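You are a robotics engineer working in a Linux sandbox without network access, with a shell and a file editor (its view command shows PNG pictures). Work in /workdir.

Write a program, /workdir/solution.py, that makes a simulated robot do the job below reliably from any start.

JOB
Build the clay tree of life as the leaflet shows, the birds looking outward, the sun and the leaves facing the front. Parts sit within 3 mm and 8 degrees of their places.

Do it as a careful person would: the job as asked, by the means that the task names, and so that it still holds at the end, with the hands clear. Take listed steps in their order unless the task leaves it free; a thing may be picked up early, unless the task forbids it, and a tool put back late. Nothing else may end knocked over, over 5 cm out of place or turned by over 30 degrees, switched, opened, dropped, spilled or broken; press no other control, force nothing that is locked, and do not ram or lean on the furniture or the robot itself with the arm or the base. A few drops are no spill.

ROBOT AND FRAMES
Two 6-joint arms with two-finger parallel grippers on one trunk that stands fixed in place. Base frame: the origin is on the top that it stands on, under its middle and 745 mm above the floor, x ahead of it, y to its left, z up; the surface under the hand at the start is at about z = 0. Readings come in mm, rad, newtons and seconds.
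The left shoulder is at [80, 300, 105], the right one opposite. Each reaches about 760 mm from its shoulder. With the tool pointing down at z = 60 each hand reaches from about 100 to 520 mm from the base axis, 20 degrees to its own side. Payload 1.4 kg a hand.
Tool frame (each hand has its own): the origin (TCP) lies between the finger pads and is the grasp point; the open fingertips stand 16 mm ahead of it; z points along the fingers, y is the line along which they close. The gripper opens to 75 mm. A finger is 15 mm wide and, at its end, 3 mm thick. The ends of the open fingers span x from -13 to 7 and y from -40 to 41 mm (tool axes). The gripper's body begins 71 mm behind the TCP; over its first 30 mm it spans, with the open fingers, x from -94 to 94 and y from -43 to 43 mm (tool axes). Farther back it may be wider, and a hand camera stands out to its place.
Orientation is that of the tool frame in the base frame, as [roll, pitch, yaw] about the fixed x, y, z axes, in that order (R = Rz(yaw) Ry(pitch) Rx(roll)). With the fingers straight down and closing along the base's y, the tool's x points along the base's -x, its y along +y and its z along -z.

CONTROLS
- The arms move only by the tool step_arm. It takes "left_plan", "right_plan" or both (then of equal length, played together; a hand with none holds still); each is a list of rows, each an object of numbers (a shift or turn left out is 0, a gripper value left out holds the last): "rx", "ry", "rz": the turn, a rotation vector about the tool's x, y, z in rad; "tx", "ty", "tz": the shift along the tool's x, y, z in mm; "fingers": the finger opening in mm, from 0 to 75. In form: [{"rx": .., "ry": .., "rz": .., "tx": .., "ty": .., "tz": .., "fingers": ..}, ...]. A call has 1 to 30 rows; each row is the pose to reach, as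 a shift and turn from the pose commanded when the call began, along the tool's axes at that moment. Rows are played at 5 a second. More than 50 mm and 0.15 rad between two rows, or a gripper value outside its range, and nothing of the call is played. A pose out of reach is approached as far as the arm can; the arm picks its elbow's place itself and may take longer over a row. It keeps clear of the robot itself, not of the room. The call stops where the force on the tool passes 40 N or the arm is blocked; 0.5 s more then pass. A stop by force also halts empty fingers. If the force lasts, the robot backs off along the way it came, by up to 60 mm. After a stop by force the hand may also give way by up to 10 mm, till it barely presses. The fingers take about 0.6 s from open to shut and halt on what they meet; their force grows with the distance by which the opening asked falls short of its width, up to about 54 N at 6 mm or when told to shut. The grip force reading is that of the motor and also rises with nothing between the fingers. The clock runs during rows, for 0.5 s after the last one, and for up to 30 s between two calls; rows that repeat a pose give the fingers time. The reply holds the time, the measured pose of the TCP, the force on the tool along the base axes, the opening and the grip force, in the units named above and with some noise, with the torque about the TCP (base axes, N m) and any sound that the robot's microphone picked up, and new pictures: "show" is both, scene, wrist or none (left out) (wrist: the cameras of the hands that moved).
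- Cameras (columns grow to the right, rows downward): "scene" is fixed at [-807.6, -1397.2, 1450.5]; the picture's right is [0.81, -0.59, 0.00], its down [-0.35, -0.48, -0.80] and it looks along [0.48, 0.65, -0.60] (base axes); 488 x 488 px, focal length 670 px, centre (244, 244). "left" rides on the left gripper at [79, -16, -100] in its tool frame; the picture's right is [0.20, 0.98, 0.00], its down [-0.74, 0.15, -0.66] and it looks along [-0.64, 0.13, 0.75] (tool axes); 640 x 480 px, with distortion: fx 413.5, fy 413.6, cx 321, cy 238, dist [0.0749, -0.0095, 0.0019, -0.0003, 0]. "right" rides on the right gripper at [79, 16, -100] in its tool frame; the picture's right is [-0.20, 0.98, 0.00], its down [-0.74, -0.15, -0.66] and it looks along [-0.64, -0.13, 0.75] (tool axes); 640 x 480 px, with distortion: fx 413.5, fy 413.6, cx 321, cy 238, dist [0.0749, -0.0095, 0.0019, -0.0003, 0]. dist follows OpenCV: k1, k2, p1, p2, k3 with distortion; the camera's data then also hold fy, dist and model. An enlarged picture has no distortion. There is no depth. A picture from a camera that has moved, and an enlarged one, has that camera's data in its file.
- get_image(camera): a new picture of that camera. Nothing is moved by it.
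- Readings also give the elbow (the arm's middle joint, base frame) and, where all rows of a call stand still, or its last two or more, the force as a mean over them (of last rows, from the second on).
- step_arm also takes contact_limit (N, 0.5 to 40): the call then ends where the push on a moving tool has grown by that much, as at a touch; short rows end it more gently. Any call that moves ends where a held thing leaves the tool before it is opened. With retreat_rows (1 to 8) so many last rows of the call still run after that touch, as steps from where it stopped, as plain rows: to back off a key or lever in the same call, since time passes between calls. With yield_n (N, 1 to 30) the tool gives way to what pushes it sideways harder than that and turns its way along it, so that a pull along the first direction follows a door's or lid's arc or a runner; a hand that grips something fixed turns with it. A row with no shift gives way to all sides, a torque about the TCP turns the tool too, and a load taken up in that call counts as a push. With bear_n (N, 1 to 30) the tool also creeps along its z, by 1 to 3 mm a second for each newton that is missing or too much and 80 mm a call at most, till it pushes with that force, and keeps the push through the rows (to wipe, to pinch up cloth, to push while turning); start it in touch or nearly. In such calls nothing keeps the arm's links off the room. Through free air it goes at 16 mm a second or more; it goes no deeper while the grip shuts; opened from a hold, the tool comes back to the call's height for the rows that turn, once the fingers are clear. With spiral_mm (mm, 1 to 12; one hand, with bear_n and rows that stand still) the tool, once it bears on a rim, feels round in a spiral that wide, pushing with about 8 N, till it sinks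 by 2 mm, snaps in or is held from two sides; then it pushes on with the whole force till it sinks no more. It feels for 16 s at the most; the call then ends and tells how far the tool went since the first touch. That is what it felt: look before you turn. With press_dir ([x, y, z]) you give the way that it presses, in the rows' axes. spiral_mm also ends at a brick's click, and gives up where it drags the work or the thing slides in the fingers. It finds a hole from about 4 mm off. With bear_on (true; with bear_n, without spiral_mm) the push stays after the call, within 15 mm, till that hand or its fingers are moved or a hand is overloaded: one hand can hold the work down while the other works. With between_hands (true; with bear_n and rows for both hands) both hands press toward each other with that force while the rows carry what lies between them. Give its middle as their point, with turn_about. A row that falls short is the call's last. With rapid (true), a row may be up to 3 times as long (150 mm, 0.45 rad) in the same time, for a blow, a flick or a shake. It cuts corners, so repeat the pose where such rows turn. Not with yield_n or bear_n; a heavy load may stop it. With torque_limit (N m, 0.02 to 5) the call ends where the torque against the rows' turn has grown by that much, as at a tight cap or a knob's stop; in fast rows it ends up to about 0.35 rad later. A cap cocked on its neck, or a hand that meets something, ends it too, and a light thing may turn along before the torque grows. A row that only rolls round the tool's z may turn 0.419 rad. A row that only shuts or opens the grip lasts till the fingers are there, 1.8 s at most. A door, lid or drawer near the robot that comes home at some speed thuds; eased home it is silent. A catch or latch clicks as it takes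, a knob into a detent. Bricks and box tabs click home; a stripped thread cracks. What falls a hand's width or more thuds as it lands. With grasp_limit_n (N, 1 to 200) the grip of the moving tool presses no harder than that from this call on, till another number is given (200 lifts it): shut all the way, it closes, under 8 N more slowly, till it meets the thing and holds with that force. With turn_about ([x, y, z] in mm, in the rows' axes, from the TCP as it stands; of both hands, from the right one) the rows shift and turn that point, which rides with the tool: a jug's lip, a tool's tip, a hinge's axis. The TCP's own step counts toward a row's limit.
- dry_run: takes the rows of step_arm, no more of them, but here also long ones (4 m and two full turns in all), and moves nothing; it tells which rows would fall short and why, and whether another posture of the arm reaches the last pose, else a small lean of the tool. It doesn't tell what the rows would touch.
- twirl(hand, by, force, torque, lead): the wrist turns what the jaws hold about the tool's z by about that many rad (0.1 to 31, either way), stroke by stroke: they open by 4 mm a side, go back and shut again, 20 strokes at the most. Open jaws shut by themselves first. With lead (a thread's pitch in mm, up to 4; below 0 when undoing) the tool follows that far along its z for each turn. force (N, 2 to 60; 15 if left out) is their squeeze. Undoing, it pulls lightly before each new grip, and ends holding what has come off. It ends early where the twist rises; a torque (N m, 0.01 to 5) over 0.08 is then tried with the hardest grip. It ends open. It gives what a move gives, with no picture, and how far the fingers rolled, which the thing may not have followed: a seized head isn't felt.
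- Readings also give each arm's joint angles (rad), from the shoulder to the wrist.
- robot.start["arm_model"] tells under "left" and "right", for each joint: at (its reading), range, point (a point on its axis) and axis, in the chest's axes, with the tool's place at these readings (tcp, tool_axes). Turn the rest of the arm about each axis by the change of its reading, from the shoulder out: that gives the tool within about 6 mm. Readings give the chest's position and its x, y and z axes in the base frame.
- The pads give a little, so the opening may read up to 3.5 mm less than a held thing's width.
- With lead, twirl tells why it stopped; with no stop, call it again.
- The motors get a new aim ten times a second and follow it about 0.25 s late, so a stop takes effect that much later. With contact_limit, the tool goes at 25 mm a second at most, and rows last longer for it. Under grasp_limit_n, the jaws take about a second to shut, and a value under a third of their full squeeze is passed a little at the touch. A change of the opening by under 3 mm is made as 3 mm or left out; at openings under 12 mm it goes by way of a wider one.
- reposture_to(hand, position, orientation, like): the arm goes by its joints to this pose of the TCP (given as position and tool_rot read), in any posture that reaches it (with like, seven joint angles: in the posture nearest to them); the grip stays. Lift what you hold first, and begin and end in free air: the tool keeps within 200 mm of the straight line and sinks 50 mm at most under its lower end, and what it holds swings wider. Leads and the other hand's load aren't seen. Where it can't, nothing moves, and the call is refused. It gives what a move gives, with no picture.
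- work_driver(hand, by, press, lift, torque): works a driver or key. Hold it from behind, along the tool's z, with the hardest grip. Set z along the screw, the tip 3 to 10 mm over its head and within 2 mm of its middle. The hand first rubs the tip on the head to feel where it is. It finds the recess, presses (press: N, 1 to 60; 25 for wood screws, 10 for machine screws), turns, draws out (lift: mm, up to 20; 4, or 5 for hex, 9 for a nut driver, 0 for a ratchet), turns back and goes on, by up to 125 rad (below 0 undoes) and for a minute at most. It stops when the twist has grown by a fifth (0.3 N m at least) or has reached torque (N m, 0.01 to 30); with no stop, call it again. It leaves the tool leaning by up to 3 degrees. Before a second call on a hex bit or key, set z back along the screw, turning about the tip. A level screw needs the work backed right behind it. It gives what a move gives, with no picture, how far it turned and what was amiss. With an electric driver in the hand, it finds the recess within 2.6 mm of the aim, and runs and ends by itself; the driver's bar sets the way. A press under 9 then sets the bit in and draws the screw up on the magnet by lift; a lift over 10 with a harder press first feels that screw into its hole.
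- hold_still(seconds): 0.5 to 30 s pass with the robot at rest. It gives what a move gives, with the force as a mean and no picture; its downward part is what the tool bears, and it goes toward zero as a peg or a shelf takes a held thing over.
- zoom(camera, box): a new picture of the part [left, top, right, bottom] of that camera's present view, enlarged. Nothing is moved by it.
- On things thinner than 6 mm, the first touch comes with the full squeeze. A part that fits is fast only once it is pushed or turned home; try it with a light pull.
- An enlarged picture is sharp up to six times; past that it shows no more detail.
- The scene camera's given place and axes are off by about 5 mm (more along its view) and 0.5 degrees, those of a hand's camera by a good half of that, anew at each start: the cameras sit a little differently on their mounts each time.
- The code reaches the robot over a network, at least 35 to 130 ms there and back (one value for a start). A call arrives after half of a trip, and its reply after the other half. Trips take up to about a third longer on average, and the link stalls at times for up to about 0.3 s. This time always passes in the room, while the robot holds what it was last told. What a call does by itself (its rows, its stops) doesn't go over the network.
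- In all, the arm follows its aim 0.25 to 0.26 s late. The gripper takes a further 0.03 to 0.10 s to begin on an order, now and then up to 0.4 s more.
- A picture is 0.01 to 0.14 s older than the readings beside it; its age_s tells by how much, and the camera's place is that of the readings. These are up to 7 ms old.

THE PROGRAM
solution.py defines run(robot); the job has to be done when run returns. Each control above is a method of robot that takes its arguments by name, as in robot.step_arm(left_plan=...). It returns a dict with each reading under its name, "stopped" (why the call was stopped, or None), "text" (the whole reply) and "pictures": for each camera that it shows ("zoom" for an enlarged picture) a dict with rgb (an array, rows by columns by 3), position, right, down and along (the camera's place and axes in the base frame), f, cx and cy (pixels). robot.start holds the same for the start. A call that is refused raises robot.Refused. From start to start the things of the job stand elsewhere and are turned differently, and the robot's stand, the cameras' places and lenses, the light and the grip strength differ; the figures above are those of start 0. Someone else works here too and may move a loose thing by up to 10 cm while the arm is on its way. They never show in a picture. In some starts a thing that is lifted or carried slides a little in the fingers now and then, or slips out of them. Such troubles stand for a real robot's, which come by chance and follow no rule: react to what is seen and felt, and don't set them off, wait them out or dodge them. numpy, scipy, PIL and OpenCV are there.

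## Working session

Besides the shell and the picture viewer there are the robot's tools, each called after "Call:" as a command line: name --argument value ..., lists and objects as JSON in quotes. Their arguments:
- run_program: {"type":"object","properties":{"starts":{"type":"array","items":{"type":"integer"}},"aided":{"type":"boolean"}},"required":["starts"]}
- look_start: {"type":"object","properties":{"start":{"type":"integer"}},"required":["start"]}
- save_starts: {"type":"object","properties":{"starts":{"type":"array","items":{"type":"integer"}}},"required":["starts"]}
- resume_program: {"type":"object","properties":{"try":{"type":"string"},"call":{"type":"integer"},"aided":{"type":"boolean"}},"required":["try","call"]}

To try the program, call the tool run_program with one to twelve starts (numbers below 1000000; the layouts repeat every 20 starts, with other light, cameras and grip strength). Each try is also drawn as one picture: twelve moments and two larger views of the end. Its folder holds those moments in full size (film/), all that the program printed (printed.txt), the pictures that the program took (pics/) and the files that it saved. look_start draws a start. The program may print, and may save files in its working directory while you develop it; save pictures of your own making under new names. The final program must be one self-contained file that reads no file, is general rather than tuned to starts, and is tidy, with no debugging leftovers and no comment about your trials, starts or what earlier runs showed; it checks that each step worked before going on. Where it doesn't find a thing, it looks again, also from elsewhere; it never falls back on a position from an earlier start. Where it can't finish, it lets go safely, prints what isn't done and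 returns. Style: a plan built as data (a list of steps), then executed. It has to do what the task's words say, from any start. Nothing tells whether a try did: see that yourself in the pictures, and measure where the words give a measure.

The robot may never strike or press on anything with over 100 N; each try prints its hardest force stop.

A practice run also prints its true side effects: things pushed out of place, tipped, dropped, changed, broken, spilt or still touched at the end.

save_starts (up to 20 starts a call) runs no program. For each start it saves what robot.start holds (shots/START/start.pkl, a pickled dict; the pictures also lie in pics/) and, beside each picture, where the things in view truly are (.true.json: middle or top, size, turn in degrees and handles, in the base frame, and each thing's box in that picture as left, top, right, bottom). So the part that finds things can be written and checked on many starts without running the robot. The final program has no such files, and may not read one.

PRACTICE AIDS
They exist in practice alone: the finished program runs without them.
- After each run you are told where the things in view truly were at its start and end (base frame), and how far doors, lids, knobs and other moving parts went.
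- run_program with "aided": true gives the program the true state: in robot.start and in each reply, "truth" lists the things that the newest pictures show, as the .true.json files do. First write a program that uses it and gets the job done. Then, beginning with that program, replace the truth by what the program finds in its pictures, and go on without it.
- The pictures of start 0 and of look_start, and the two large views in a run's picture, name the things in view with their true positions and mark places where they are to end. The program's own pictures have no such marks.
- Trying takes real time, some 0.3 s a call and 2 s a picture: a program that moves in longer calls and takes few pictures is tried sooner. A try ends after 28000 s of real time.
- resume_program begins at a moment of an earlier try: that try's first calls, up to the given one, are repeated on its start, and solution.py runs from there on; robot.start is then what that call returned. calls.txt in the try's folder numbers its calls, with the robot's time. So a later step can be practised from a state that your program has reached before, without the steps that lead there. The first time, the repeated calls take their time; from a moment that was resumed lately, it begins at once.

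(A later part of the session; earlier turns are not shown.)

```bash
cd /workdir; cat dev/hooks.py dev/x_go.py dev/go.sh dev/build.sh dev/lg.sh dev/fits.py dev/vt.py dev/sim.py dev/fake.py dev/replay.py
```

```text
# ======== dev hooks (never in the final program)
import re, pickle, time, traceback, io, glob, os
TIMES=Counter(); LOG=[]; CALLS=[0]; T0=time.time()
class Counting:
    def __init__(s,robot): s.r=robot; s.start=robot.start; s.Refused=robot.Refused
    def __getattr__(s,name):
        if name.startswith('__'): raise AttributeError(name)
        f=getattr(s.r,name)
        def call(**kw):
            CALLS[0]+=1; t0=time.time(); r=f(**kw); s.clock=r.get('clock'); TIMES[name]+=time.time()-t0
            for t in r.get('truth') or []:
                key=(t['name'],); now=(tuple(t.get('centre',())),t.get('yaw'),t.get('tilt'))
                if now not in TRUTH.setdefault(key,[])[-2:] and 'centre' in t: TRUTH[key].append(now); _truth.append(f"[{CALLS[0]}] {t['name']} {now}")
            extra=[l for l in r['text'].split('\n') if not re.match(r'(clock|(left|right)_[a-z_ ]*|chest [a-z]*|picture.*|truth|(left|right) joints allow.*):',l)]
            if name not in('get_image','zoom') and extra: note('text',name,extra)
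            return r
        return call
_txt=[]; TRUTH={}; _truth=[]
def note(*a):
    f=lambda x: np.array2string(x,precision=1,suppress_small=True,max_line_width=200,separator=' ').replace('[ ','[').replace('  ',' ') if isinstance(x,np.ndarray) else f'{x:.2f}' if isinstance(x,(float,np.floating)) else str(x)
    _txt.append(f'[{CALLS[0]}] '+' '.join(map(f,a)))
def flush():
    open('truth.txt','w').write('\n'.join(_truth)+'\n')
    open('log.txt','w').write('\n'.join(_txt)+'\n'); pickle.dump(LOG,open('log.pkl','wb'))
_placed=Arm.placed
def placed(self,data):
    p=_placed(self,data); p.call=CALLS[0]
    LOG.append(dict(t='pic',call=CALLS[0],side=self.side,data={k:v for k,v in data.items() if k!='rgb'},p=p.camera.p,R=p.camera.R,tp=self.pose.p,tR=self.pose.R,gap=self.gap,motors=self.motors,play=self.play,cmd=self.chain.solve(self.command,self.motors)[0]))
    return p
Arm.placed=placed
_name=lambda s:next((k for k,v in SHAPES.items() if v is s),None) or next((('hand',g,sd) for sd in(1,-1) for g in range(80) if (g,sd) in _hands and _hands[g,sd] is s),None)
_hands={}; _hs=hand_shape
def hand_shape(g,sd): _hands[int(g),sd]=_hs(g,sd); return _hands[int(g),sd]
_pp=lambda P:(P.p,P.R)
_fit=Fit.__init__; QUIET=[False]
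def fit_init(self,pictures,shape,guess,spread,others=(),search=4.0,focus=WHOLE):
    _fit(self,pictures,shape,guess,spread,others,search,focus)
    LOG.append(dict(t='fit',call=CALLS[0],kind=_name(shape),pics=[(getattr(p,'call',None),_pp(p.camera),[(_name(s),_pp(q)) for s,q in p.hands]) for p in pictures],guess=_pp(guess),pose=_pp(self.pose),spread=spread,search=search,focus=focus,score=self.score,scores=self.scores,others=[(_name(s),_pp(q)) for s,q in others],quiet=QUIET[0]))
    if not QUIET[0]: note(f' fit#{len(LOG)-1}',_name(shape),'/'.join(f'{s:.2f}' for s in self.scores),'d',self.pose(focus[0])-guess(focus[0]),np.degrees(turn_vector(self.pose.R@guess.R.T)))
Fit.__init__=fit_init
def after(cls,name,what):
    f=getattr(cls,name)
    def g(self,*a,**k):
        r=f(self,*a,**k); note(*what(self,r,*a,**k)); return r
    setattr(cls,name,g)
after(Arm,'inch',lambda s,r,g,*a,**k:('  inch',s.side,'off',r,'deg',float(s.pose.angle_to(g)),'F',np.array(s.reply[s.side+'_force'])))
after(Arm,'set_fingers',lambda s,r,o,**k:('  fingers',o,'gap',s.gap,'force',s.reply[s.side+'_grip_force']))
def _off(a):
    c=copy(a.calibration); c.use(c.values); return a.pose.p-c.base(a.chain.forward(a.posture)[0].p)
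after(Placing,'sight',lambda s,r,*a:(' SIGHT' if s.arm.held else ' CHECK','xy',s.error.p[:2],'over',s.error.p[2]-(s.seat.rise if s.arm.held else 0),'lean',np.degrees(s.error.up[:2]),'yaw',s.error.yaw,'offsets',_off(s.arm),_off(s.watcher),'gap',s.arm.gap,'chi',_chi()))
after(Placing,'view_tree',lambda s,r,*a:(' TREE',*(('yaw',wrap(s.bough.place.yaw,180),'at',s.bough.place.p,'lean',np.degrees(s.bough.pose.up[:2])) if s.bough else ()),*(('trunk',s.tree[0].pose.p,s.tree[0].pose.yaw) if s.tree else ()),'offsets',_off(s.arm),_off(s.watcher),'chi',_chi()))
_S=[None]; _si=Sightings.__init__
def sinit(s,*a): _S[0]=s; _si(s,*a)
Sightings.__init__=sinit
def _chi():
    out=[]
    for arm,thing,seen,pivot,w in _S[0].found: e=(arm.pose*seen).step_from(thing.pose,pivot); out.append(round(e@w@e))
    return '/'.join(map(str,out))
_hold=check_hold
def check_hold(room,arm):
    b=arm.held.place; _hold(room,arm); d=arm.held.place.step_from(b,b.inverse().p); note(' HOLD moved',d[:3],np.degrees(d[3:]),'gap',arm.gap)
_print=print
def print(*a):
    note('PRINT',*a)
    if not str(a[0]).startswith('Setback'): _print(*a)
_work=Job.work_on
def work_on(self,step):
    note('STEP',step.name); _work(self,step); save_state(self,str(len(self.built)-1) if step.name in self.built else f'c{CALLS[0]}')
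Job.work_on=work_on
_clear=Job.get_clear
def get_clear(self): save_state(self,f'c{CALLS[0]}'); _clear(self)
Job.get_clear=get_clear
after(Arm,'sweep',lambda s,r,P,*a:('  sweep',s.side,len(P),'off',s.pose.p-s.tool_at(P[-1]).p))
after(Placing,'arrive',lambda s,r:(' watcher at',s.watcher.pose(s.watcher.calibration.mount.p)-s.mouth,'own',s.arm.pose(s.arm.calibration.mount.p)-s.mouth))
_take=take
def take(room,c):
    yw=lambda g:round(np.degrees(np.arctan2(-g.R[0,1],g.R[1,1]))); g=c.thing.pose*c.grasp
    note('TAKE',c.thing.kind,c.thing.pose.p,c.arm.side,'yaw',yw(g),'->',yw(c.arm.tool_at(c.arrival)),'pitch',round(np.degrees(np.arccos(-c.grasp.up[2]))),'roll',round(np.degrees(np.arcsin(c.grasp.R[2,1]))),'cost',c.cost); _take(room,c)
_survey=Job.survey
def survey(self,*a,**k):
    QUIET[0]=True
    try: return _survey(self,*a,**k)
    finally:
        QUIET[0]=False
        for t in self.room.things:
            if t not in self.built.values() or t.kind=='trunk': note('  found',t.kind,t.pose.p,'yaw',t.pose.yaw,'tilt',t.pose.tilt)
        note('area',self.room.area)
        for n,t in self.built.items():
            if t.seat: e=t.seat.error_of(t); note('  built',n,e.p,'tilt',e.tilt,'yaw',e.yaw,'world',t.pose.p)
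        save_state(self,f'c{CALLS[0]}' if len(self.built)>1 else '0')
Job.survey=survey
class _P(pickle.Pickler):
    def persistent_id(s,o):
        if isinstance(o,Counting): return 'robot'
        if isinstance(o,type) and globals().get(o.__name__) is o and o.__module__==Job.__module__: return o.__name__
        if isinstance(o,np.ndarray) and o.ndim==3 and o.dtype==np.uint8: return 'rgb'
def save_state(job,name):
    with open(f'state_{name}.pkl','wb') as f: _P(f).dump((CALLS[0],job))
    note('STATE',name,'call',CALLS[0],'real',round(time.time()-T0),'cpu',round(time.process_time()),{k:round(v) for k,v in TIMES.items()}); flush()
def load_state(path,robot):
    u=pickle.Unpickler
    class U(u):
        def persistent_load(s,k): return robot if k=='robot' else np.zeros((480,640,3),np.uint8) if k=='rgb' else globals()[k]
    CALLS[0],job=U(open(path,'rb')).load(); return job
def run(robot):
    robot=Counting(robot)
    try:
        job=load_state('/workdir/runs/'+RESUME,robot) if RESUME else Job(robot)
        if LAST<18: del PLAN[LAST:]
        job.run()
        print('left to do:',[s.name for s in job.remaining()])
    except Exception: note(traceback.format_exc()); _print(traceback.format_exc()[-400:])
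    flush()
#!/bin/sh
# go.sh LAST [RUN/state_N.pkl]
cd /workdir; echo "LAST=$1; RESUME='$2'" > /tmp/cfg.py; dev/build.sh /tmp/cfg.py ${X:-dev/x_go.py}
#!/bin/sh
# build.sh [experiment.py] : with an experiment the dev hooks are added
cd /workdir
if [ -n "$1" ]; then cat src/*.py dev/hooks.py "$@" > solution.py; else cat src/*.py > solution.py; fi
python3 -m py_compile solution.py
#!/bin/sh
# lg.sh RUN : short log
grep -v "found\|  inch\|fit#\|  sweep\|text step_arm" /workdir/runs/$1/log.txt | cut -c1-${2:-160}
# fits.py RUN SIZE idx... : draw logged fits
from vt import *
def shape_of(n): return SHAPES[n] if isinstance(n,str) else hand_shape(n[1],n[2])
def load_fit(L,run,i):
    e=L[i]; pics=[]
    for call,cam,hands in e['pics']:
        pe=[x for x in L if x['t']=='pic' and x['call']==call][0]; p=picture(run,pe); p.camera=Pose(*cam); p.hands=[(shape_of(n),Pose(*q)) for n,q in hands]; pics.append(p)
    return e,pics,shape_of(e['kind']),[(shape_of(n),Pose(*q)) for n,q in e['others'] if n]
if __name__=='__main__':
    run=sys.argv[1]; L=runlog(run); ims=[]
    for a in sys.argv[3:]:
        e,pics,S,others=load_fit(L,run,int(a.rstrip('wr')))
        if 'r' in a:
            f=Fit(pics,S,Pose(*e['guess']),e['spread'],others,e['search'],e['focus']); e=dict(e,pose=(f.pose.p,f.pose.R),scores=f.scores)
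        for p,s in zip(pics,e['scores']): ims.append(draw(p,[(S,Pose(*e['pose']))],others,f"{a} {s:.2f}",crop='w' not in a,size=int(sys.argv[2]),focus=e['focus']))
    mont(ims,1520)
# dev helpers: load src, draw fits
import glob,pickle,sys,time
from PIL import Image
for _f in sorted(glob.glob('/workdir/src/[a-y]_*.py')): exec(compile(open(_f).read(),_f,'exec'))
np.set_printoptions(precision=2,suppress=True,linewidth=190)
def views(run): return {v['i']:v for v in pickle.load(open(f'/tmp/views_{run}.pkl','rb'))}
def pic(v): return Picture(v['rgb'],(v['f'],v['fy']),(v['cx'],v['cy']),Pose(v['p'],v['R']))
def draw(p,things,others=(),label='',crop=True,size=370,flip=True,focus=None):
    im=np.ascontiguousarray(np.clip(p.rgb,0,255).astype(np.uint8)); os_=[Outline(p,s,T,others,focus or WHOLE,250) for s,T in things]
    uv=np.concatenate([o.uv for o in os_]) if os_ else np.zeros((0,2))
    lo,hi=np.zeros(2),p.size*1.
    if crop and len(uv): lo=np.maximum(uv.min(0)-20,0); hi=np.minimum(uv.max(0)+20,p.size)
    lo=lo.astype(int); hi=hi.astype(int); k=size/max(hi-lo) if crop else size/p.size[0]
    im=cv2.resize(im[lo[1]:hi[1],lo[0]:hi[0]],None,fx=k,fy=k,interpolation=cv2.INTER_CUBIC if k>1 else cv2.INTER_AREA)
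    for o in os_:
        if not len(o.uv): continue
        off,sure=find_edges(p,o,2)
        for u,e,s in zip((o.uv-lo)*k,off,sure):
            cv2.circle(im,(int(u[0]*16-8),int(u[1]*16-8)),12,(0,255,0) if abs(e)<1.2 and s>.1 else (255,255,0) if s>.1 else (255,0,255),-1,cv2.LINE_AA,4)
    if flip: im=np.ascontiguousarray(im[::-1,::-1])
    cv2.putText(im,label,(3,12),0,.42,(255,255,255),1); return im
def mont(ims,W=1500,out='/tmp/m.png'):
    x=y=h=0; M=np.zeros((8000,W,3),np.uint8)
    for i in ims:
        if x+i.shape[1]>W: x=0;y+=h;h=0
        M[y:y+i.shape[0],x:x+i.shape[1]]=i; x+=i.shape[1]+2; h=max(h,i.shape[0]+2)
    Image.fromarray(M[:y+h]).save(out)
TRUE=dict(left={'holder':(245,288,25),'pink flower':(245,346,25),'yellow flower':(245,404,25),'candle':(245,462,9),'leaf':(330,289,25),'bird':(330,347,25),'pear':(330,404,25),'bead':(330,462,9),'long bough':(460,315,9),'trunk':(330,95,9)},
 right={'holder':(330,-226,25),'pink flower':(330,-168,25),'yellow flower':(245,-168,25),'candle':(245,-342,9),'leaf':(245,-283,25),'bird':(245,-225,25),'apple':(330,-284,25),'sun':(330,-342,9),'short bough':(460,-260,9),'trunk':(330,95,9)})
import os,json
def runlog(run):
    L=pickle.load(open(f'/workdir/runs/{run}/log.pkl','rb')); P=[e for e in L if e['t']=='pic']
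    F=sorted(glob.glob(f'/workdir/runs/{run}/pics/*.png'),key=lambda f:int(os.path.basename(f).split('_')[0]))
    for e,f in zip(P[::-1],F[::-1]): e['file']=f
    return L
def rgb_of(run,e):
    return np.array(Image.open(e['file']).convert('RGB'))
def picture(run,e): 
    p=Picture.of(dict(e['data'],rgb=rgb_of(run,e)),Pose(e['p'],e['R'])); p.call=e['call']; return p
def load_job(path,robot=None):
    class U(pickle.Unpickler):
        def persistent_load(s,k): return robot if k=='robot' else np.zeros((480,640,3),np.uint8) if k=='rgb' else globals()[k]
    return U(open('/workdir/runs/'+path,'rb')).load()[1]
# kinematic run of the plan without vision: sim.py RUN/state.pkl [dx dy [dyaw]]
exec(open('/workdir/dev/vt.py').read())
V=[False]
def place(arm,q): arm.motors=arm.calibration.motors(q,arm.play)
ROWS=[0]
def sweep(s,P,fingers=None):
    place(s,P[-1]); ROWS[0]+=len(P)
    if fingers is not None: s.gap=fingers
def inch(s,goal,pace=0,learn=True):
    q,m=s.solve(goal,s.posture,0)
    if m>2: raise Setback('cannot reach')
    place(s,q); return np.zeros(3)
def set_fingers(s,o,**k):
    if o is not None: s.gap=o or JOB[0].carry.width
def release(s,o): s.held=None; s.gap=o
Arm.sweep,Arm.inch,Arm.set_fingers,Arm.release,Arm.anchor=sweep,inch,set_fingers,release,lambda s:0
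def close_look(*a): return True
Placing.sight=Placing.view_tree=lambda *a:0
JOB=[None]; OUT=[]; WAYS=[]
_c=Room.connect
def connect(s,arm,ends,free,tries):
    t=time.time(); r=_c(s,arm,ends,free,tries); WAYS.append((tries,len(r) if r else 0,round(time.time()-t,1))); return r
Room.connect=connect
_take=take
def take(room,c):
    yw=lambda g:round(np.degrees(np.arctan2(-g.R[0,1],g.R[1,1]))); g=c.thing.pose*c.grasp
    OUT.append(f"{c.thing.kind:14}{c.thing.pose.p[:2].round()} {c.arm.side:5} yaw {yw(g)} -> {yw(c.arm.tool_at(c.arrival))} pitch {np.degrees(np.arccos(-c.grasp.up[2])):.0f} cost {c.cost:.1f}"); _take(room,c)
_arr=Placing.arrive
def arrive(s):
    _arr(s); w=s.watcher.camera.p-s.mouth; o=s.arm.camera.p-s.mouth; OUT[-1]+=f" watcher {w.round()} angle {angle_between(w,o):.0f}"
Placing.arrive=arrive
def prepare(path,shift=(0,0,0),front=True):
    job=load_job(path); JOB[0]=job
    for a in job.room.arms: a.forget_nudges(); a.carrier=None
    for t in job.room.things:
        if front and t.kind in TWO_FACED and not t.carrier and abs(t.pose.yaw)>90: t.put(t.pose*Pose(R=about(Z,180)))
    t=job.built['trunk']; t.put(t.pose.turned(about(Z,shift[2]),t.pose.p).shifted([shift[0],shift[1],0]))
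    return job
def play(job,verbose=True):
    fails=0
    while job.remaining() and fails<2:
        st=job.remaining()[0]; t=time.time(); n=len(OUT)
        try: job.work_on(st)
        except Setback as e: fails+=1; OUT.append(f'!! {st.name}: {e}'); job.get_clear()
        if len(OUT)>n: OUT[-1]+=f' ({time.time()-t:.0f}s)'
        if verbose:
            for l in OUT[n:]: print(l,flush=True)
    return not job.remaining()
if __name__=='__main__':
    a=sys.argv; play(prepare(a[1],[float(x) for x in (a[2:]+['0']*3)[:3]])); print(sorted(Counter(w[:2] for w in WAYS).items()),sum(w[2] for w in WAYS),ROWS)
# a kinematic stand-in for the robot, to try planning code offline
from vt import *
class Fake:
    class Refused(Exception): pass
    def __init__(s,n=0):
        s.start=pickle.load(open(f'/workdir/shots/{n}/start.pkl','rb')); s.r=dict(s.start); s.r['text']=''; s.calls=0
        s.ch={h:Chain(s.start['arm_model'][h],Pose((0,0,105))) for h in('left','right')}
        s.cmd={h:s.ch[h].tool for h in s.ch}; s.q={h:s.ch[h].rest for h in s.ch}
        s.mount={h:s.cmd[h].inverse()*camera_of(s.start['pictures'][h]) for h in s.ch}
    def set(s,h,P):
        s.cmd[h]=P; s.q[h],m=s.ch[h].solve(P,s.q[h]); assert m<1,m
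        s.r[h+'_position']=P.p; s.r[h+'_tool_rot']=Rotation.from_matrix(P.R).as_euler('xyz'); s.r[h+'_joint angles']=np.insert(s.q[h],2,0)
    def reposture_to(s,hand,position,orientation,like=None): s.set(hand,Pose(position,Rotation.from_euler('xyz',orientation).as_matrix())); return dict(s.r)
    def step_arm(s,left_plan=None,right_plan=None,**k):
        s.calls+=1
        for h,rows in(('left',left_plan),('right',right_plan)):
            if rows:
                assert len(rows)<=30; c=s.cmd[h]
                for r in rows:
                    P=c*Pose([r['tx'],r['ty'],r['tz']],turn([r['rx'],r['ry'],r['rz']])); assert length(P.p-s.cmd[h].p)<50 and P.angle_to(s.cmd[h])<8.59
                    s.set(h,P)
                    if 'fingers' in r: s.r[h+'_finger_gap']=r['fingers']
        return dict(s.r)
    def get_image(s,camera):
        c=s.cmd[camera]*s.mount[camera]; d=dict(s.start['pictures'][camera],position=c.p,right=c.R[:,0],down=c.R[:,1],along=c.R[:,2]); return dict(pictures={camera:d},text='')
from vt import *
def set_arm(arm,e): arm.motors,arm.play,arm.gap=e['motors'],e['play'],e['gap']
def serve(run,arm,e):
    def f(*a):
        p=picture(run,e); p.camera=arm.camera; p.hands=[(hand_shape(round(arm.gap),arm.sign),arm.calibration.mount.inverse())]; return p
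    set_arm(arm,e); arm.look_at=arm.look=f
_f=Fit.__init__
def fi(self,pictures,shape,guess,spread,others=(),search=4.,focus=WHOLE):
    _f(self,pictures,shape,guess,spread,others,search,focus); d=self.pose.step_from(guess,focus[0])
    print('   fit',next(k for k,v in SHAPES.items() if v is shape),search,round(self.score,2),d[:3],np.degrees(d[3:]))
Fit.__init__=fi
def go(run,state,n,hold_call,calls):
    job=load_job(f'{run}/state_{state}.pkl'); room=job.room; L=runlog(run); P={e['call']:e for e in L if e['t']=='pic'}
    for a in room.arms: a.carrier=None
    step=PLAN[n]; seat=job.seat_of(step); arm=room.arms[P[hold_call]['side']=='right']; set_arm(arm,P[hold_call])
    f=max([e for e in L if e['t']=='fit' and e['call']==hold_call],key=lambda e:e['score'])
    th=min([t for t in room.things if t.kind==step.kind],key=lambda t:length(t.pose.p-f['pose'][0])); th.put(Pose(*f['pose']),arm); arm.held=th
    pl=Placing(room,Carry(0,th,arm,None,0,None,None),seat)
    for k,c in enumerate(calls):
        serve(run,arm,P[c]); serve(run,room.other(arm),P[c+1]); t=time.time(); b=[a.pose.p for a in (arm,room.other(arm))]
        pl.sight(*((FAR,(5,11)) if k==0 else (NEAR,(0,4)))); e=pl.error
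        print(c,e.p-seat.rise*Z,np.degrees(e.up[:2]),round(e.yaw,1),'nudge',arm.pose.p-b[0],room.other(arm).pose.p-b[1],'bough',pl.bough and round(pl.bough.place.yaw,2),'trunk',job.built['trunk'].pose.p,round(time.time()-t,1))
if __name__=='__main__':
    go('014_start0',2,2,116,[119])
    go('014_start6',2,2,131,[134,139,144,148,153,156])
    go('014_start6',8,8,345,[348,351,354])
```

```bash
cd /workdir; grep -n -B22 -A3 "peg rack is not" runs/017_start36/log.txt | grep -v "text step" | cut -c1-170; echo; grep -n -B14 -A2 "trunk is not" runs/017_start36/log.txt | grep -v "text step"| cut -c1-170
```

```text
329-[219]  fit#281 leaf 0.65 d [0.7 0.7 0.2] [0.4 -0.4 1.3]
330-[219]  SIGHT xy [-1.8 0.1] over 3.82 lean [0.3 0.1] yaw 0.09 offsets [-0.2 0.6 -0.7] [0.4 0.5 -0.5] gap 7.20 chi 0/0/0/0
331-[220]   inch right off [-1.4 0.2 -0.9] deg 0.17 F [0. -0.7 0.2]
332-[221]   inch right off [-0.6 -0. -0.7] deg 0.18 F [-2.2 0.5 -0.2]
333-[223]  fit#284 leaf 0.59 d [-0.1 -0.6 -0.7] [0.4 0.1 0.4]
334-[223]  fit#285 peg rack 0.73 d [0.1 0.4 1. ] [0.1 -0.  0. ]
335-[223]  fit#286 peg rack 0.76 d [0.5 0.4 0.2] [-0. -0.2 0. ]
336-[223]  fit#287 leaf 0.63 d [0.4 0.9 0.3] [0.6 -0.6 1. ]
337-[223]  SIGHT xy [-0.7 -0.6] over 2.04 lean [-0.1 -0.1] yaw 0.10 offsets [-0.2 0.7 -0.7] [0.5 0.5 -0.5] gap 7.20 chi 0/0/0/0
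338-[224]   inch right off [-0.5 0.  0.3] deg 0.11 F [1. 1.5 0.1]
339-[226]  fit#290 leaf 0.55 d [-0.1 -0.6 -0.7] [0.2 -0. -0. ]
340-[226]  fit#291 peg rack 0.87 d [-0.4 -0.  0.1] [0. 0. 0.]
341-[226]  fit#292 peg rack 0.87 d [0.6 0.1 0.2] [-0.1 -0.3 -0. ]
342-[226]  fit#293 leaf 0.62 d [0.4 1.1 0.1] [0.5 -0.5 1. ]
343-[226]  SIGHT xy [-0.7 -0.8] over -6.99 lean [-0.2 0. ] yaw -0.12 offsets [-0.1 0.7 -0.8] [0.4 0.5 -0.4] gap 7.20 chi 1/1/1/1
344-[227]   inch right off [-0.2 0.5 -0.1] deg 0.29 F [-0.3 -0.5 -0.6]
345-[229]   inch right off [-0.4 0.4 -0.6] deg 0.42 F [-0.3 0.1 -0.8]
346-[231]  fit#296 leaf 0.57 d [1.4 -0.2 0.4] [-0.2 -0.3 -0.9]
347-[231]  fit#297 peg rack 0.00 d [0. 0. 0.] [0. 0. 0.]
348-[231]  fit#298 peg rack 0.00 d [0. 0. 0.] [0. 0. 0.]
349-[231]  fit#299 peg rack 0.00 d [0. 0. 0.] [0. 0. 0.]
350-[231]  fit#300 peg rack 0.00 d [0. 0. 0.] [0. 0. 0.]
351:[231] PRINT Setback: the peg rack is not where it was.
352-[231] STATE c231 call 231 real 1128 cpu 78 {'reposture_to': 2, 'step_arm': 866, 'get_image': 42, 'zoom': 61}
353-[232]   fingers None gap 75.00 force 0.00
354-[233]   fingers None gap 22.20 force 0.00

946-[572]  SIGHT xy [-0.1 0.4] over 1.18 lean [0.1 -0.3] yaw 0.13 offsets [-0.2 -0.5 0.5] [1.  1.5 -0.3] gap 13.80 chi 0/0/2/1
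947-[573]   inch left off [-1.4 -0.9 1.3] deg 0.06 F [1. -0.7 -0.3]
948-[575]  fit#781 sun 0.66 d [-0. -0.3 -0.1] [-0.2 0.1 0.3]
949-[575]  fit#782 trunk 0.69 d [-0.8 -0.3 -0. ] [0. -0.1 0. ]
950-[575]  fit#783 trunk 0.56 d [-1.8 -1.9 0. ] [-0.1 -0.1 0. ]
951-[575]  fit#784 sun 0.79 d [1.3 1.4 -0.2] [0.  0.2 -0.7]
952-[575]  SIGHT xy [-0.1 0.2] over -5.98 lean [-0.  0.1] yaw -0.18 offsets [0.1 -0.4 0.7] [0.9 1.6 -0.4] gap 13.80 chi 0/0/0/1
953-[576]   inch left off [-0.3 0.1 0.3] deg 0.33 F [0.6 -0.4 0.4]
954-[578]   inch left off [-0.6 -1.6 -0.4] deg 0.20 F [0.6 0.2 0. ]
955-[580]  fit#787 sun 0.65 d [-0.3 0.3 0.4] [0. -0.1 0. ]
956-[580]  fit#788 trunk 0.00 d [0. 0. 0.] [0. 0. 0.]
957-[580]  fit#789 trunk 0.00 d [0. 0. 0.] [0. 0. 0.]
958-[580]  fit#790 trunk 0.00 d [0. 0. 0.] [0. 0. 0.]
959-[580]  fit#791 trunk 0.00 d [0. 0. 0.] [0. 0. 0.]
960:[580] PRINT Setback: the trunk is not where it was.
961-[580] STATE c580 call 580 real 2751 cpu 208 {'reposture_to': 2, 'step_arm': 2188, 'get_image': 99, 'zoom': 161}
962-[581]   fingers None gap 27.60 force 0.00
```

```bash
cd /workdir; for s in 30 31 35; do echo == $s; dev/lg.sh 017_start$s 150 | grep -n "STEP\|TAKE leaf\|CHECK\|PRINT" | awk '/left leaf/{p=1} /left pink/{p=0} p' | cut -c1-140 | head -40; grep -i "leaf" runs/017_start$s/truth.txt | tail -3; done
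```

```text
== 30
45:[152] STEP left leaf
46:[152] TAKE leaf [311.4 289.3 15.8] left yaw -90 -> -90 pitch 40 roll 0 cost 2.74
61:[199]  CHECK xy [-0.1 -0.2] over -0.33 lean [0.1 0.1] yaw 9.22 offsets [-0.4 -0.3 0.1] [0.1 0.1 0.7] gap 22.20 chi 0/0/0/1
62:[199] PRINT Setback: the leaf does not sit right.
66:[201] STEP left leaf
67:[201] TAKE leaf [315.2 149.9 81.8] left yaw -83 -> -92 pitch 30 roll 0 cost 0.23
80:[239]  CHECK xy [-0. -0.3] over -0.38 lean [0.1 -0.1] yaw 5.08 offsets [-0.3 -0.1 0.1] [0.7 -0.3 0.4] gap 22.10 chi 0/1/0/0
82:[239] STEP right leaf
83:[239] TAKE leaf [225.4 -283.1  17.2] right yaw 89 -> -90 pitch 5 roll 0 cost 4.08
96:[275] PRINT Setback: the peg rack is not where it was.
106:[332] STEP left leaf
107:[332] TAKE leaf [314.3 150.  81.3] left yaw -82 -> -91 pitch 30 roll 0 cost 0.24
122:[377]  CHECK xy [-0.2 -0.2] over -0.07 lean [-0.2 0.2] yaw 4.44 offsets [-0.2 -0. -0.2] [-0.3 0.4 0.2] gap 22.10 chi 0/1/0/0
124:[377] STEP right leaf
125:[377] TAKE leaf [226.7 -283.4  17.3] right yaw -89 -> 89 pitch 25 roll 0 cost 3.84
141:[426]  CHECK xy [-0.1 0.2] over -0.08 lean [-0.2 -0.1] yaw 4.29 offsets [0.2 0. 0.1] [-0.6 -0.6 0.1] gap 22.50 chi 0/0/0/1
[423] clay leaf ((332.0, 41.0, 101.0), -87.0, 0)
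[451] clay leaf ((333.0, 150.0, 101.0), -85.0, 0)
[526] clay leaf ((332.0, 41.0, 101.0), -86.0, 0)
== 31
43:[145] STEP left leaf
44:[145] TAKE leaf [331.5 289.2 15.8] left yaw -90 -> -90 pitch 40 roll 0 cost 3.12
58:[189]  CHECK xy [-0.3 -0.1] over 0.01 lean [0.2 0.4] yaw -1.38 offsets [2.  0.2 -0.4] [0.1 1. 0.6] gap 22.10 chi 0/0/0/0
60:[189] STEP right leaf
61:[189] TAKE leaf [245.7 -283.2  17.3] right yaw 91 -> -90 pitch 10 roll 0 cost 3.97
74:[224] PRINT Setback: the peg rack is not where it was.
85:[283] STEP right leaf
86:[283] TAKE leaf [245.4 -282.6  16.8] right yaw -89 -> 91 pitch 25 roll 0 cost 3.85
103:[338]  CHECK xy [-0.1 0.1] over -0.07 lean [-0.3 -0.2] yaw -8.11 offsets [-0.2 0.1 -0.1] [-1. -0.8 -1.1] gap 22.10 chi 0/0/0/0
104:[338] PRINT Setback: the leaf does not sit right.
115:[395] STEP right leaf
116:[395] TAKE leaf [335.5 40.5 81.3] right yaw 83 -> 93 pitch 30 roll 0 cost 0.25
133:[448]  CHECK xy [-0. -0.] over -0.09 lean [-0. -0.3] yaw -9.99 offsets [-0.4 0.2 -0.2] [-1.1 -0.2 -1.2] gap 22.30 chi 2/0/0/1
134:[448] PRINT Setback: the leaf does not sit right.
138:[450] STEP right leaf
139:[450] TAKE leaf [335.7 40.5 81.7] right yaw 83 -> 93 pitch 30 roll 0 cost 0.25
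161:[525]  CHECK xy [-0.3 0.1] over -0.10 lean [-0.3 -0.1] yaw -6.00 offsets [-0.5 -0.1 -0.5] [-0.8 -0.1 -1.4] gap 22.10 chi 0/0/0/0
162:[525] PRINT Setback: the leaf does not sit right.
173:[585] STEP right leaf
174:[585] TAKE leaf [334.7 40.7 81.3] right yaw 85 -> 92 pitch 30 roll 0 cost 0.24
191:[642]  CHECK xy [-0.1 -0.1] over -0.08 lean [-0.2 -0.2] yaw -8.23 offsets [-0.5 0.3 -0.3] [-0.6 -0.2 -1.1] gap 22.30 chi 0/0/0/0
192:[642] PRINT Setback: the leaf does not sit right.
196:[644] STEP right leaf
197:[644] TAKE leaf [334.9 40.5 81.8] right yaw 84 -> 92 pitch 30 roll 0 cost 0.24
213:[694]  CHECK xy [-0.  0.2] over -0.08 lean [-0.2 -0.1] yaw -9.44 offsets [-0.4 0.2 -0.3] [-1.2 -0.2 -0.8] gap 22.10 chi 1/1/0/1
214:[694] PRINT Setback: the leaf does not sit right.
[690] clay leaf ((335.0, 41.0, 102.0), -98.0, 1)
[691] clay leaf ((335.0, 41.0, 101.0), -98.0, 0)
[692] clay leaf ((330.0, 151.0, 101.0), -89.0, 0)
== 35
51:[175] STEP left leaf
52:[175] TAKE leaf [331.1 289.  17.1] left yaw -89 -> -91 pitch 40 roll 0 cost 2.69
66:[216]  CHECK xy [-0.1 -0.3] over -0.31 lean [-0.2 -0.5] yaw -0.14 offsets [-0.8 -0.7 -0.6] [-0.7 0.4 -0.8] gap 22.10 chi 0/0/0/1
68:[216] STEP right leaf
69:[216] TAKE leaf [245.4 -283.1  17.4] right yaw 88 -> -90 pitch 10 roll 0 cost 4.00
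82:[253] PRINT Setback: the peg rack is not where it was.
93:[312] STEP right leaf
94:[312] TAKE leaf [245.4 -284.4  17.7] right yaw -89 -> 90 pitch 25 roll 0 cost 3.84
110:[363]  CHECK xy [-0.  0.1] over -0.06 lean [-0.4 -0.2] yaw 6.20 offsets [0.2 -0.5 -0.3] [-0.1 0.2 -0.5] gap 22.10 chi 0/0/0/1
111:[363] PRINT Setback: the leaf does not sit right.
[895] clay leaf ((335.0, 41.0, 107.0), -99.0, 1)
[896] clay leaf ((335.0, 41.0, 101.0), -99.0, 0)
[897] clay leaf ((331.0, 151.0, 101.0), -87.0, 0)
```

```bash
cd /workdir; awk '/^\[395\] STEP/{p=1} /^\[450\] STEP/{p=0} p' runs/017_start31/log.txt | grep -v "text step\|trunk 0\|bough 0" | cut -c1-150; awk -F'[][]' '$2>=395 && $2<=450' runs/017_start31/truth.txt | grep -i "leaf" 
```

```text
[395] STEP right leaf
[395] TAKE leaf [335.5 40.5 81.3] right yaw 83 -> 93 pitch 30 roll 0 cost 0.25
[396]   fingers 22.00 gap 21.10 force 0.20
[397]   sweep right 20 off [-1.6 -0.7 5.2]
[398]  fit#495 leaf 0.65 d [-0.3 1.1 0. ] [-0.2 0.9 0.9]
[399]   inch right off [-0.6 -0.4 2.5] deg 0.18 F [2. 0.2 0.4]
[400]   inch right off [0.2 -1.3 -2. ] deg 0.24 F [-1.3 -1.7 -1.6]
[401]   inch right off [0.1 -1.3 -1.1] deg 0.05 F [-0.5 -0.4 -1.2]
[402]   inch right off [0.2 -0.5 0.1] deg 0.18 F [1.2 1. 0.7]
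[403]   fingers 0 gap 7.30 force 33.40
[404]   inch right off [-0.6 0.9 2.6] deg 0.41 F [2.4 2. 2.8]
[405]  fit#497 leaf 0.74 d [-0.5 0.9 1.7] [0.1 -0.4 0.6]
[405]  HOLD moved [-1.6 0.7 -1.1] [0.1 0.1 -0.2] gap 7.30
[407]   sweep left 28 off [-2.1 -0.6 -1.4]
[408]  TREE yaw 3.83 at [0.1 -0. 59.7] lean [0.1 0.2] trunk [332.9 95.6  0. ] 0.06 offsets [0. 0. 0.] [-1. -0.3 -0.9] chi 0/0
[409]   sweep right 3 off [-1.1 1.  1.9]
[409]  watcher at [-256.4  50.6 109.1] own [-13.8 -121.4 108.7]
[411]  TREE yaw 3.96 at [0.1 -0. 59.8] lean [0.1 0.1] trunk [333.  95.6  0. ] 0.08 offsets [-0.4 0.1 -0.4] [-1.1 -0.3 -1.2] chi 0/0/0/0
[413]  fit#509 leaf 0.71 d [0. -0.2 0.2] [0.3 -0.5 0. ]
[413]  fit#512 leaf 0.80 d [1.5 -0.8 -0.1] [-0.1 -0.3 2.2]
[413]  SIGHT xy [-1.5 1.3] over 15.16 lean [-0.9 0.2] yaw -1.23 offsets [-0.4 0. -0.4] [-1.1 -0.2 -1.3] gap 7.30 chi 0/0/0/0
[414]   inch right off [-2.2 -0.3 0.2] deg 0.30 F [1.6 1.6 1.5]
[415]   inch right off [-0.7 0.2 -0.3] deg 0.18 F [-0.6 -0.1 0.3]
[417]  fit#515 leaf 0.75 d [0.  0.1 -0.1] [-0.3 0.1 -0.7]
[417]  fit#518 leaf 0.76 d [2.3 -0.6 -0.6] [0.2 -0.2 1.6]
[417]  SIGHT xy [2. -0.6] over 1.96 lean [-0.2 -0.1] yaw 0.03 offsets [-0.1 -0.2 -0.5] [-1.1 -0. -1.4] gap 7.30 chi 0/0/0/0
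[418]   inch right off [-0.6 0.4 -2. ] deg 0.20 F [-2.2 -2.7 -2.5]
[419]   inch right off [-0.1 0.3 0. ] deg 0.07 F [-2.1 -1.4 -2.4]
[421]  fit#521 leaf 0.74 d [0.  0.1 -0.1] [0.  0.4 -1.1]
[421]  fit#524 leaf 0.76 d [2.1 -0.3 -0.7] [0. -0.5 1.8]
[421]  SIGHT xy [1.3 0.2] over 2.00 lean [0.2 -0. ] yaw -0.13 offsets [-0.3 -0.2 -0.6] [-1.  0. -1.3] gap 7.30 chi 0/0/0/0
[422]   inch right off [1.3 1.4 2.1] deg 0.37 F [0.5 -0.1 -0.2]
[423]   inch right off [0.9 -0.1 -0.4] deg 0.08 F [0.5 -1.1 -2.2]
[425]  fit#527 leaf 0.75 d [0. -0.1 0. ] [0.  0.2 -1.1]
[425]  fit#530 leaf 0.75 d [2.2 -0.5 -0.6] [-0. -0.3 2.1]
[425]  SIGHT xy [2.5 -0.3] over 1.97 lean [0. 0.1] yaw -0.26 offsets [-0.5 -0. -0.4] [-1. -0.1 -1.2] gap 7.30 chi 0/0/0/1
[426]   inch right off [0.1 0.3 -0.2] deg 0.26 F [-0.8 -0.8 -1.2]
[428]  fit#533 leaf 0.74 d [0. -0. -0.] [-0.1 0.1 -0.8]
[428]  fit#536 leaf 0.77 d [2.6 -0.7 -0.7] [0. -0.2 2.1]
[428]  SIGHT xy [2.4 -0.5] over 1.82 lean [-0.1 0.1] yaw -0.11 offsets [-0.3 0. -0.3] [-1.1 -0.1 -1.3] gap 7.30 chi 0/0/0/1
[429]   inch right off [-0.9 0.4 -0.1] deg 0.44 F [2.3 2.4 0.8]
[431]  fit#539 leaf 0.76 d [0.  0.6 -0.4] [0.5 0.3 -0.8]
[431]  fit#542 leaf 0.78 d [2.6 -0.6 -0.9] [-0.4 -0.4 2.8]
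[431]  SIGHT xy [0.4 -0. ] over -8.15 lean [0.5 0.3] yaw 0.09 offsets [-0.3 -0. -0.3] [-1.1 -0.1 -1.3] gap 7.30 chi 0/0/0/1
[432]   inch right off [-0.4 -1.1 0. ] deg 0.30 F [-3.9 -3.9 -3.7]
[434]  TREE yaw 4.21 at [0.1 -0. 59.7] lean [0.1 0.1] trunk [333.2 95.5 -0. ] 0.07 offsets [-0.8 0.2 -0.2] [-0.9 -0.3 -1. ] chi 0/0/0/0
[435]   inch right off [1.5 1.1 2.4] deg 0.37 F [2.1 1.8 1.3]
[437]  TREE yaw 3.99 at [0.1 -0. 59.7] lean [0.1 0.1] trunk [332.4 95.7 -0. ] 0.13 offsets [-0.3 0.1 -0.3] [-1.1 -0.2 -1.2] chi 0/0/0/0
[438]   inch right off [0.8 0.2 -0.4] deg 0.34 F [0.6 -0.2 -0.7]
[440]  TREE yaw 3.54 at [0.1 -0. 59.8] lean [0.1 0.1] trunk [332.  95.8  0. ] 0.18 offsets [0. -0. -0.4] [-1.2 -0.2 -1.3] chi 0/0/0/0
[441]   inch right off [1. 0.1 0.7] deg 0.39 F [-1.7 -1.7 -1.5]
[443]  TREE yaw 3.04 at [0. -0. 59.8] lean [0. 0.] trunk [332.  95.7 -0. ] 0.17 offsets [0.1 0.1 -0.3] [-1.2 -0.2 -1.3] chi 0/0/0/0
[444]   inch right off [1.4 0.4 0.8] deg 0.55 F [-1.1 -1.3 -0.6]
[446]   inch right off [-0.7 0.8 -0.9] deg 0.27 F [-0.8 0.6 -0.3]
[448]  fit#569 leaf 0.42 d [1.4 0.8 -1.1] [-0.6 -0.1 -2.8]
[448]  fit#570 leaf 0.42 d [1.4 0.8 -1.1] [-0.6 -0.1 -2.8]
[448]  fit#571 leaf 0.42 d [1.4 0.8 -1.1] [-0.5 -0.1 -3.1]
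[448]  fit#574 leaf 0.77 d [0.9 -0.2 -0.2] [ 0.2 -0. -10.7]
[448]  CHECK xy [-0. -0.] over -0.09 lean [-0. -0.3] yaw -9.99 offsets [-0.4 0.2 -0.2] [-1.1 -0.2 -1.2] gap 22.30 chi 2/0/0/1
[448] PRINT Setback: the leaf does not sit right.
[448] STATE c448 call 448 real 2024 cpu 152 {'reposture_to': 2, 'step_arm': 1594, 'get_image': 103, 'zoom': 93}
[449]   fingers None gap 75.00 force 0.10
[450]   fingers None gap 22.30 force 0.20
[403] clay leaf ((328.0, 150.0, 101.0), -87.0, 0)
[403] clay leaf ((337.0, 41.0, 101.0), -96.0, 0)
[404] clay leaf ((328.0, 150.0, 101.0), -88.0, 0)
[404] clay leaf ((336.0, 42.0, 130.0), -96.0, 1)
[406] clay leaf ((336.0, 41.0, 130.0), -96.0, 1)
[407] clay leaf ((328.0, 150.0, 101.0), -88.0, 0)
[409] clay leaf ((335.0, 42.0, 130.0), -87.0, 1)
[414] clay leaf ((337.0, 39.0, 117.0), -86.0, 0)
[415] clay leaf ((328.0, 150.0, 101.0), -88.0, 0)
[415] clay leaf ((339.0, 40.0, 117.0), -86.0, 0)
[418] clay leaf ((337.0, 41.0, 116.0), -86.0, 1)
[419] clay leaf ((328.0, 150.0, 101.0), -88.0, 0)
[419] clay leaf ((338.0, 41.0, 117.0), -86.0, 0)
[422] clay leaf ((339.0, 42.0, 120.0), -86.0, 0)
[423] clay leaf ((328.0, 150.0, 101.0), -88.0, 0)
[423] clay leaf ((339.0, 41.0, 117.0), -86.0, 0)
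[426] clay leaf ((339.0, 40.0, 117.0), -86.0, 0)
[427] clay leaf ((328.0, 150.0, 101.0), -88.0, 0)
[429] clay leaf ((328.0, 150.0, 101.0), -87.0, 0)
[429] clay leaf ((337.0, 41.0, 107.0), -85.0, 1)
[432] clay leaf ((337.0, 40.0, 101.0), -85.0, 0)
[433] clay leaf ((328.0, 150.0, 101.0), -87.0, 0)
[435] clay leaf ((328.0, 150.0, 101.0), -88.0, 0)
[435] clay leaf ((337.0, 41.0, 103.0), -89.0, 1)
[438] clay leaf ((329.0, 150.0, 101.0), -88.0, 0)
[438] clay leaf ((336.0, 40.0, 101.0), -93.0, 1)
[441] clay leaf ((329.0, 150.0, 101.0), -89.0, 0)
[441] clay leaf ((335.0, 40.0, 101.0), -97.0, 1)
[444] clay leaf ((335.0, 40.0, 101.0), -99.0, 1)
[445] clay leaf ((329.0, 150.0, 101.0), -89.0, 0)
[445] clay leaf ((335.0, 40.0, 101.0), -99.0, 0)
```

```bash
cd /workdir; for s in 30 35; do echo == $s; grep -n -m1 -B26 -A3 "left the tool" runs/017_start$s/log.txt | grep -v "trunk 0\|bough 0" | cut -c1-190 | tail -24; done; echo == 28;  grep -m1 -B10 -A3 "did not close" runs/017_start28/log.txt | cut -c1-150
```

```text
== 30
905-[525]  fit#762 holder 0.68 d [0.2 0.4 -0.1] [-0. -0.1 0.5]
906-[525]  SIGHT xy [-0.2 -0.4] over -8.47 lean [0.5 0.1] yaw 0.00 offsets [-0.4 1.3 -0.4] [-0.5 -0.1 -0.4] gap 23.10 chi 0/0/0/0
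907-[526]   inch left off [-0.6 0.2 -0.2] deg 0.13 F [-0.5 -0.1 -0.3]
912-[528]  TREE yaw -0.08 at [0.1 -0.3 59.9] lean [0.1 0.1] trunk [312.6 95.9 -0. ] -0.05 offsets [-0.4 1.3 -0.5] [-0.4 -0.1 -0.2] chi 0/0/0/0
913-[530]   inch left off [0.3 -0.3 0.5] deg 0.40 F [0.1 -0.5 1. ]
914-[532]  fit#771 holder 0.82 d [0.5 0.7 0. ] [0.2 -0.2 1.1]
918-[532]  fit#775 holder 0.79 d [0.3 0.4 -0.2] [0.2 -0.2 1. ]
919-[532]  CHECK xy [0.2 0.2] over 0.10 lean [-0.1 -0.1] yaw -0.00 offsets [-0.5 1.1 -0.4] [-0.4 -0.1 -0.3] gap 38.10 chi 0/0/0/0
920-[532] STATE 8 call 532 real 2500 cpu 201 {'reposture_to': 1, 'step_arm': 1976, 'get_image': 110, 'zoom': 132}
921-[532] STEP right holder
922-[532] TAKE holder [310.5 -225.2  15.6] right yaw 74 -> 75 pitch 25 roll 0 cost 2.00
923-[533]   fingers 38.50 gap 38.00 force 0.00
924-[534]   sweep right 19 off [0.2 -0.4 1.7]
925-[535]  fit#777 holder 0.87 d [-0.4 0.1 1. ] [0.2 0. 0.7]
926-[536]   inch right off [1. 0.1 1.1] deg 0.36 F [-0.1 -0.2 0. ]
927-[537]   inch right off [0.4 -0.8 -1.1] deg 0.19 F [1.3 0.4 0.1]
928:[538] text step_arm ['stopped in row 3 (right hand): the held thing left the tool; the commanded pose is now the measured one']
929-[539] PRINT Setback: the right arm stopped: stopped in row 3 (right hand): the held thing left the tool; the commanded pose is now the measured one.
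930-[539] STATE c539 call 539 real 2539 cpu 206 {'reposture_to': 6, 'step_arm': 2006, 'get_image': 110, 'zoom': 133}
931-[540]   fingers None gap 38.10 force 0.00
== 35
890-[547]  fit#755 holder 0.62 d [-0.  0.2 -0.2] [0.1 0.3 -0.2]
891-[547]  SIGHT xy [0.4 0.3] over -6.36 lean [0. 0.1] yaw 0.00 offsets [-1.8 -1.1 0.2] [-0.9 -0.5 -1. ] gap 22.60 chi 0/2/1/0
892-[548]   inch left off [0.1 0.6 0.5] deg 0.05 F [0.2 -0.2 -1.3]
898-[550]  TREE yaw 0.31 at [0.2 -0.4 60. ] lean [-0.1 -0.1] trunk [332.4 95.9  0. ] 0.02 offsets [-1.8 -0.9 0.3] [-0.6 -0.7 -1.4] chi 0/1/1
899-[552]   inch left off [2.3 -0.1 0.3] deg 0.31 F [-0.4 0.1 -1.2]
900-[554]  fit#765 holder 0.79 d [0.2 0.6 0.5] [-0. -0.1 -1.7]
903-[554]  fit#768 holder 0.85 d [0.1 0.4 -0.4] [0.1 0.2 -0.7]
904-[554]  CHECK xy [0.5 0.1] over -0.08 lean [0.3 0. ] yaw -0.00 offsets [-1.7 -1.3 0.1] [-0.8 -0.6 -1.1] gap 38.60 chi 0/1/1/0
905-[554] STATE 8 call 554 real 2603 cpu 204 {'reposture_to': 2, 'step_arm': 2051, 'get_image': 118, 'zoom': 143}
906-[554] STEP right holder
907-[554] TAKE holder [330.4 -225.2  16. ] right yaw 73 -> 75 pitch 25 roll 0 cost 1.82
908-[555]   fingers 38.50 gap 38.90 force 0.10
909-[556]   sweep right 16 off [-0.2 1.1 1.3]
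910-[557]  fit#770 holder 0.86 d [-0.2 0.3 0.2] [0.2 0.1 1.7]
911-[558]   inch right off [-0.2 -0.3 1.1] deg 0.22 F [1.5 0.6 0.4]
912-[559]   inch right off [0.8 -1.1 1.9] deg 0.42 F [-1. -0.3 -0.4]
913-[560]   inch right off [0.1 -0.2 -1. ] deg 0.12 F [-0.1 -1.1 -0.1]
914:[561] text step_arm ['stopped in row 1 (right hand): the held thing left the tool; the commanded pose is now the measured one']
915-[562] PRINT Setback: the right arm stopped: stopped in row 1 (right hand): the held thing left the tool; the commanded pose is now the measured one.
916-[562] STATE c562 call 562 real 2643 cpu 208 {'reposture_to': 4, 'step_arm': 2081, 'get_image': 118, 'zoom': 144}
917-[563]   fingers None gap 38.60 force 0.10
== 28
[479] TAKE holder [350.6 -225.2  15.7] right yaw 75 -> 76 pitch 25 roll 0 cost 1.94
[480]   fingers 38.50 gap 37.90 force 0.00
[481]   sweep right 17 off [-0.7 -0.  3.6]
[482]  fit#636 holder 0.87 d [0.1 1.3 0.4] [-0.  0.  0.6]
[483]   inch right off [-0.8 -0.4 2.3] deg 0.33 F [-2.6 -0.2 -0.8]
[484]   inch right off [1.5 0.7 1.1] deg 0.44 F [-2.2 0.5 -0.4]
[485]   inch right off [-1.  0.9 -1.3] deg 0.19 F [-1.4 -0.1 -1.6]
[486]   inch right off [-1.8 -2.5 -3.6] deg 0.67 F [-1.3 -0.3 1. ]
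[487]   fingers 0 gap 32.10 force 17.20
[489]   inch right off [-0.1 -0.2 1.2] deg 0.20 F [-0.1 0.4 0. ]
[489] PRINT Setback: the fingers did not close on the holder.
[489] STATE c489 call 489 real 2283 cpu 175 {'reposture_to': 2, 'step_arm': 1817, 'get_image': 97, 'zoom': 131}
[490]   fingers None gap 38.40 force 0.00
[491]   fingers None gap 37.90 force 0.00
```

```bash
cd /workdir; awk -F'[][]' '$2>=530 && $2<=545' runs/017_start30/truth.txt | grep -i "holder"; echo; awk -F'[][]' '$2>=553 && $2<=566' runs/017_start35/truth.txt | grep -i "holder"; grep -n "^ *5[3][4-9]\b" runs/017_start30/calls.txt | cut -c1-250;  sed -n '931,945p' runs/017_start30/log.txt | cut -c1-150; ls runs/017_start30/pics | awk -F_ '$1>=530 && $1<=545' | head
```

```text
[538] candle holder ((331.0, -225.0, 29.0), -80.0, 0)
[539] candle holder ((333.0, 243.0, 123.0), -88.0, 0)
[542] candle holder ((328.0, -232.0, 47.0), -80.0, 1)
[543] candle holder ((328.0, -232.0, 45.0), -80.0, 0)
[544] candle holder ((333.0, 243.0, 123.0), -88.0, 0)

[561] candle holder ((330.0, -226.0, 29.0), -85.0, 0)
[565] candle holder ((327.0, -234.0, 47.0), -85.0, 0)
[566] candle holder ((332.0, 243.0, 123.0), -112.0, 0)
[566] candle holder ((327.0, -234.0, 45.0), -85.0, 0)
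534:534 1293.4 s step_arm
535:535 1293.5 s zoom
536:536 1298.5 s step_arm
537:537 1303.2 s step_arm
538:538 1304.5 s step_arm
539:539 1305.2 s reposture_to
[540]   fingers None gap 38.10 force 0.00
[541]   fingers None gap 23.00 force 16.70
[542]   inch right off [-1.5 1. -1.1] deg 0.24 F [0.3 0. 0.1]
[542] STEP right holder
[542] TAKE holder [310.4 -225.  15.7] right yaw 75 -> 75 pitch 20 roll 0 cost 2.05
[543]   sweep right 6 off [-0.  1.5 0.3]
[544]  fit#779 holder 0.18 d [1.6 2.2 1.4] [-0.6 -0.1 -0. ]
[544]  fit#780 holder 0.27 d [4. 5.1 2.9] [-1.8 -0.1 -0. ]
[545]   inch right off [-0.  1.1 1.8] deg 0.10 F [-0.4 -0.1 -0.8]
[546]   inch right off [-0.7 0.5 -0.5] deg 0.12 F [2.2 -0.5 0.4]
[547]   fingers 0 gap 0.00 force 0.10
[549]   inch right off [-1.3 0.4 -0.6] deg 0.28 F [-3.3 -0.3 -2.4]
[549] PRINT Setback: the fingers did not close on the holder.
[549] STATE c549 call 549 real 2617 cpu 211 {'reposture_to': 6, 'step_arm': 2075, 'get_image': 110, 'zoom': 134}
[550]   fingers None gap 38.10 force 0.10
533_zoom.json
533_zoom.png
534_zoom.json
534_zoom.png
537_zoom.json
537_zoom.png
538_zoom.json
538_zoom.png
540_zoom.json
540_zoom.png
```

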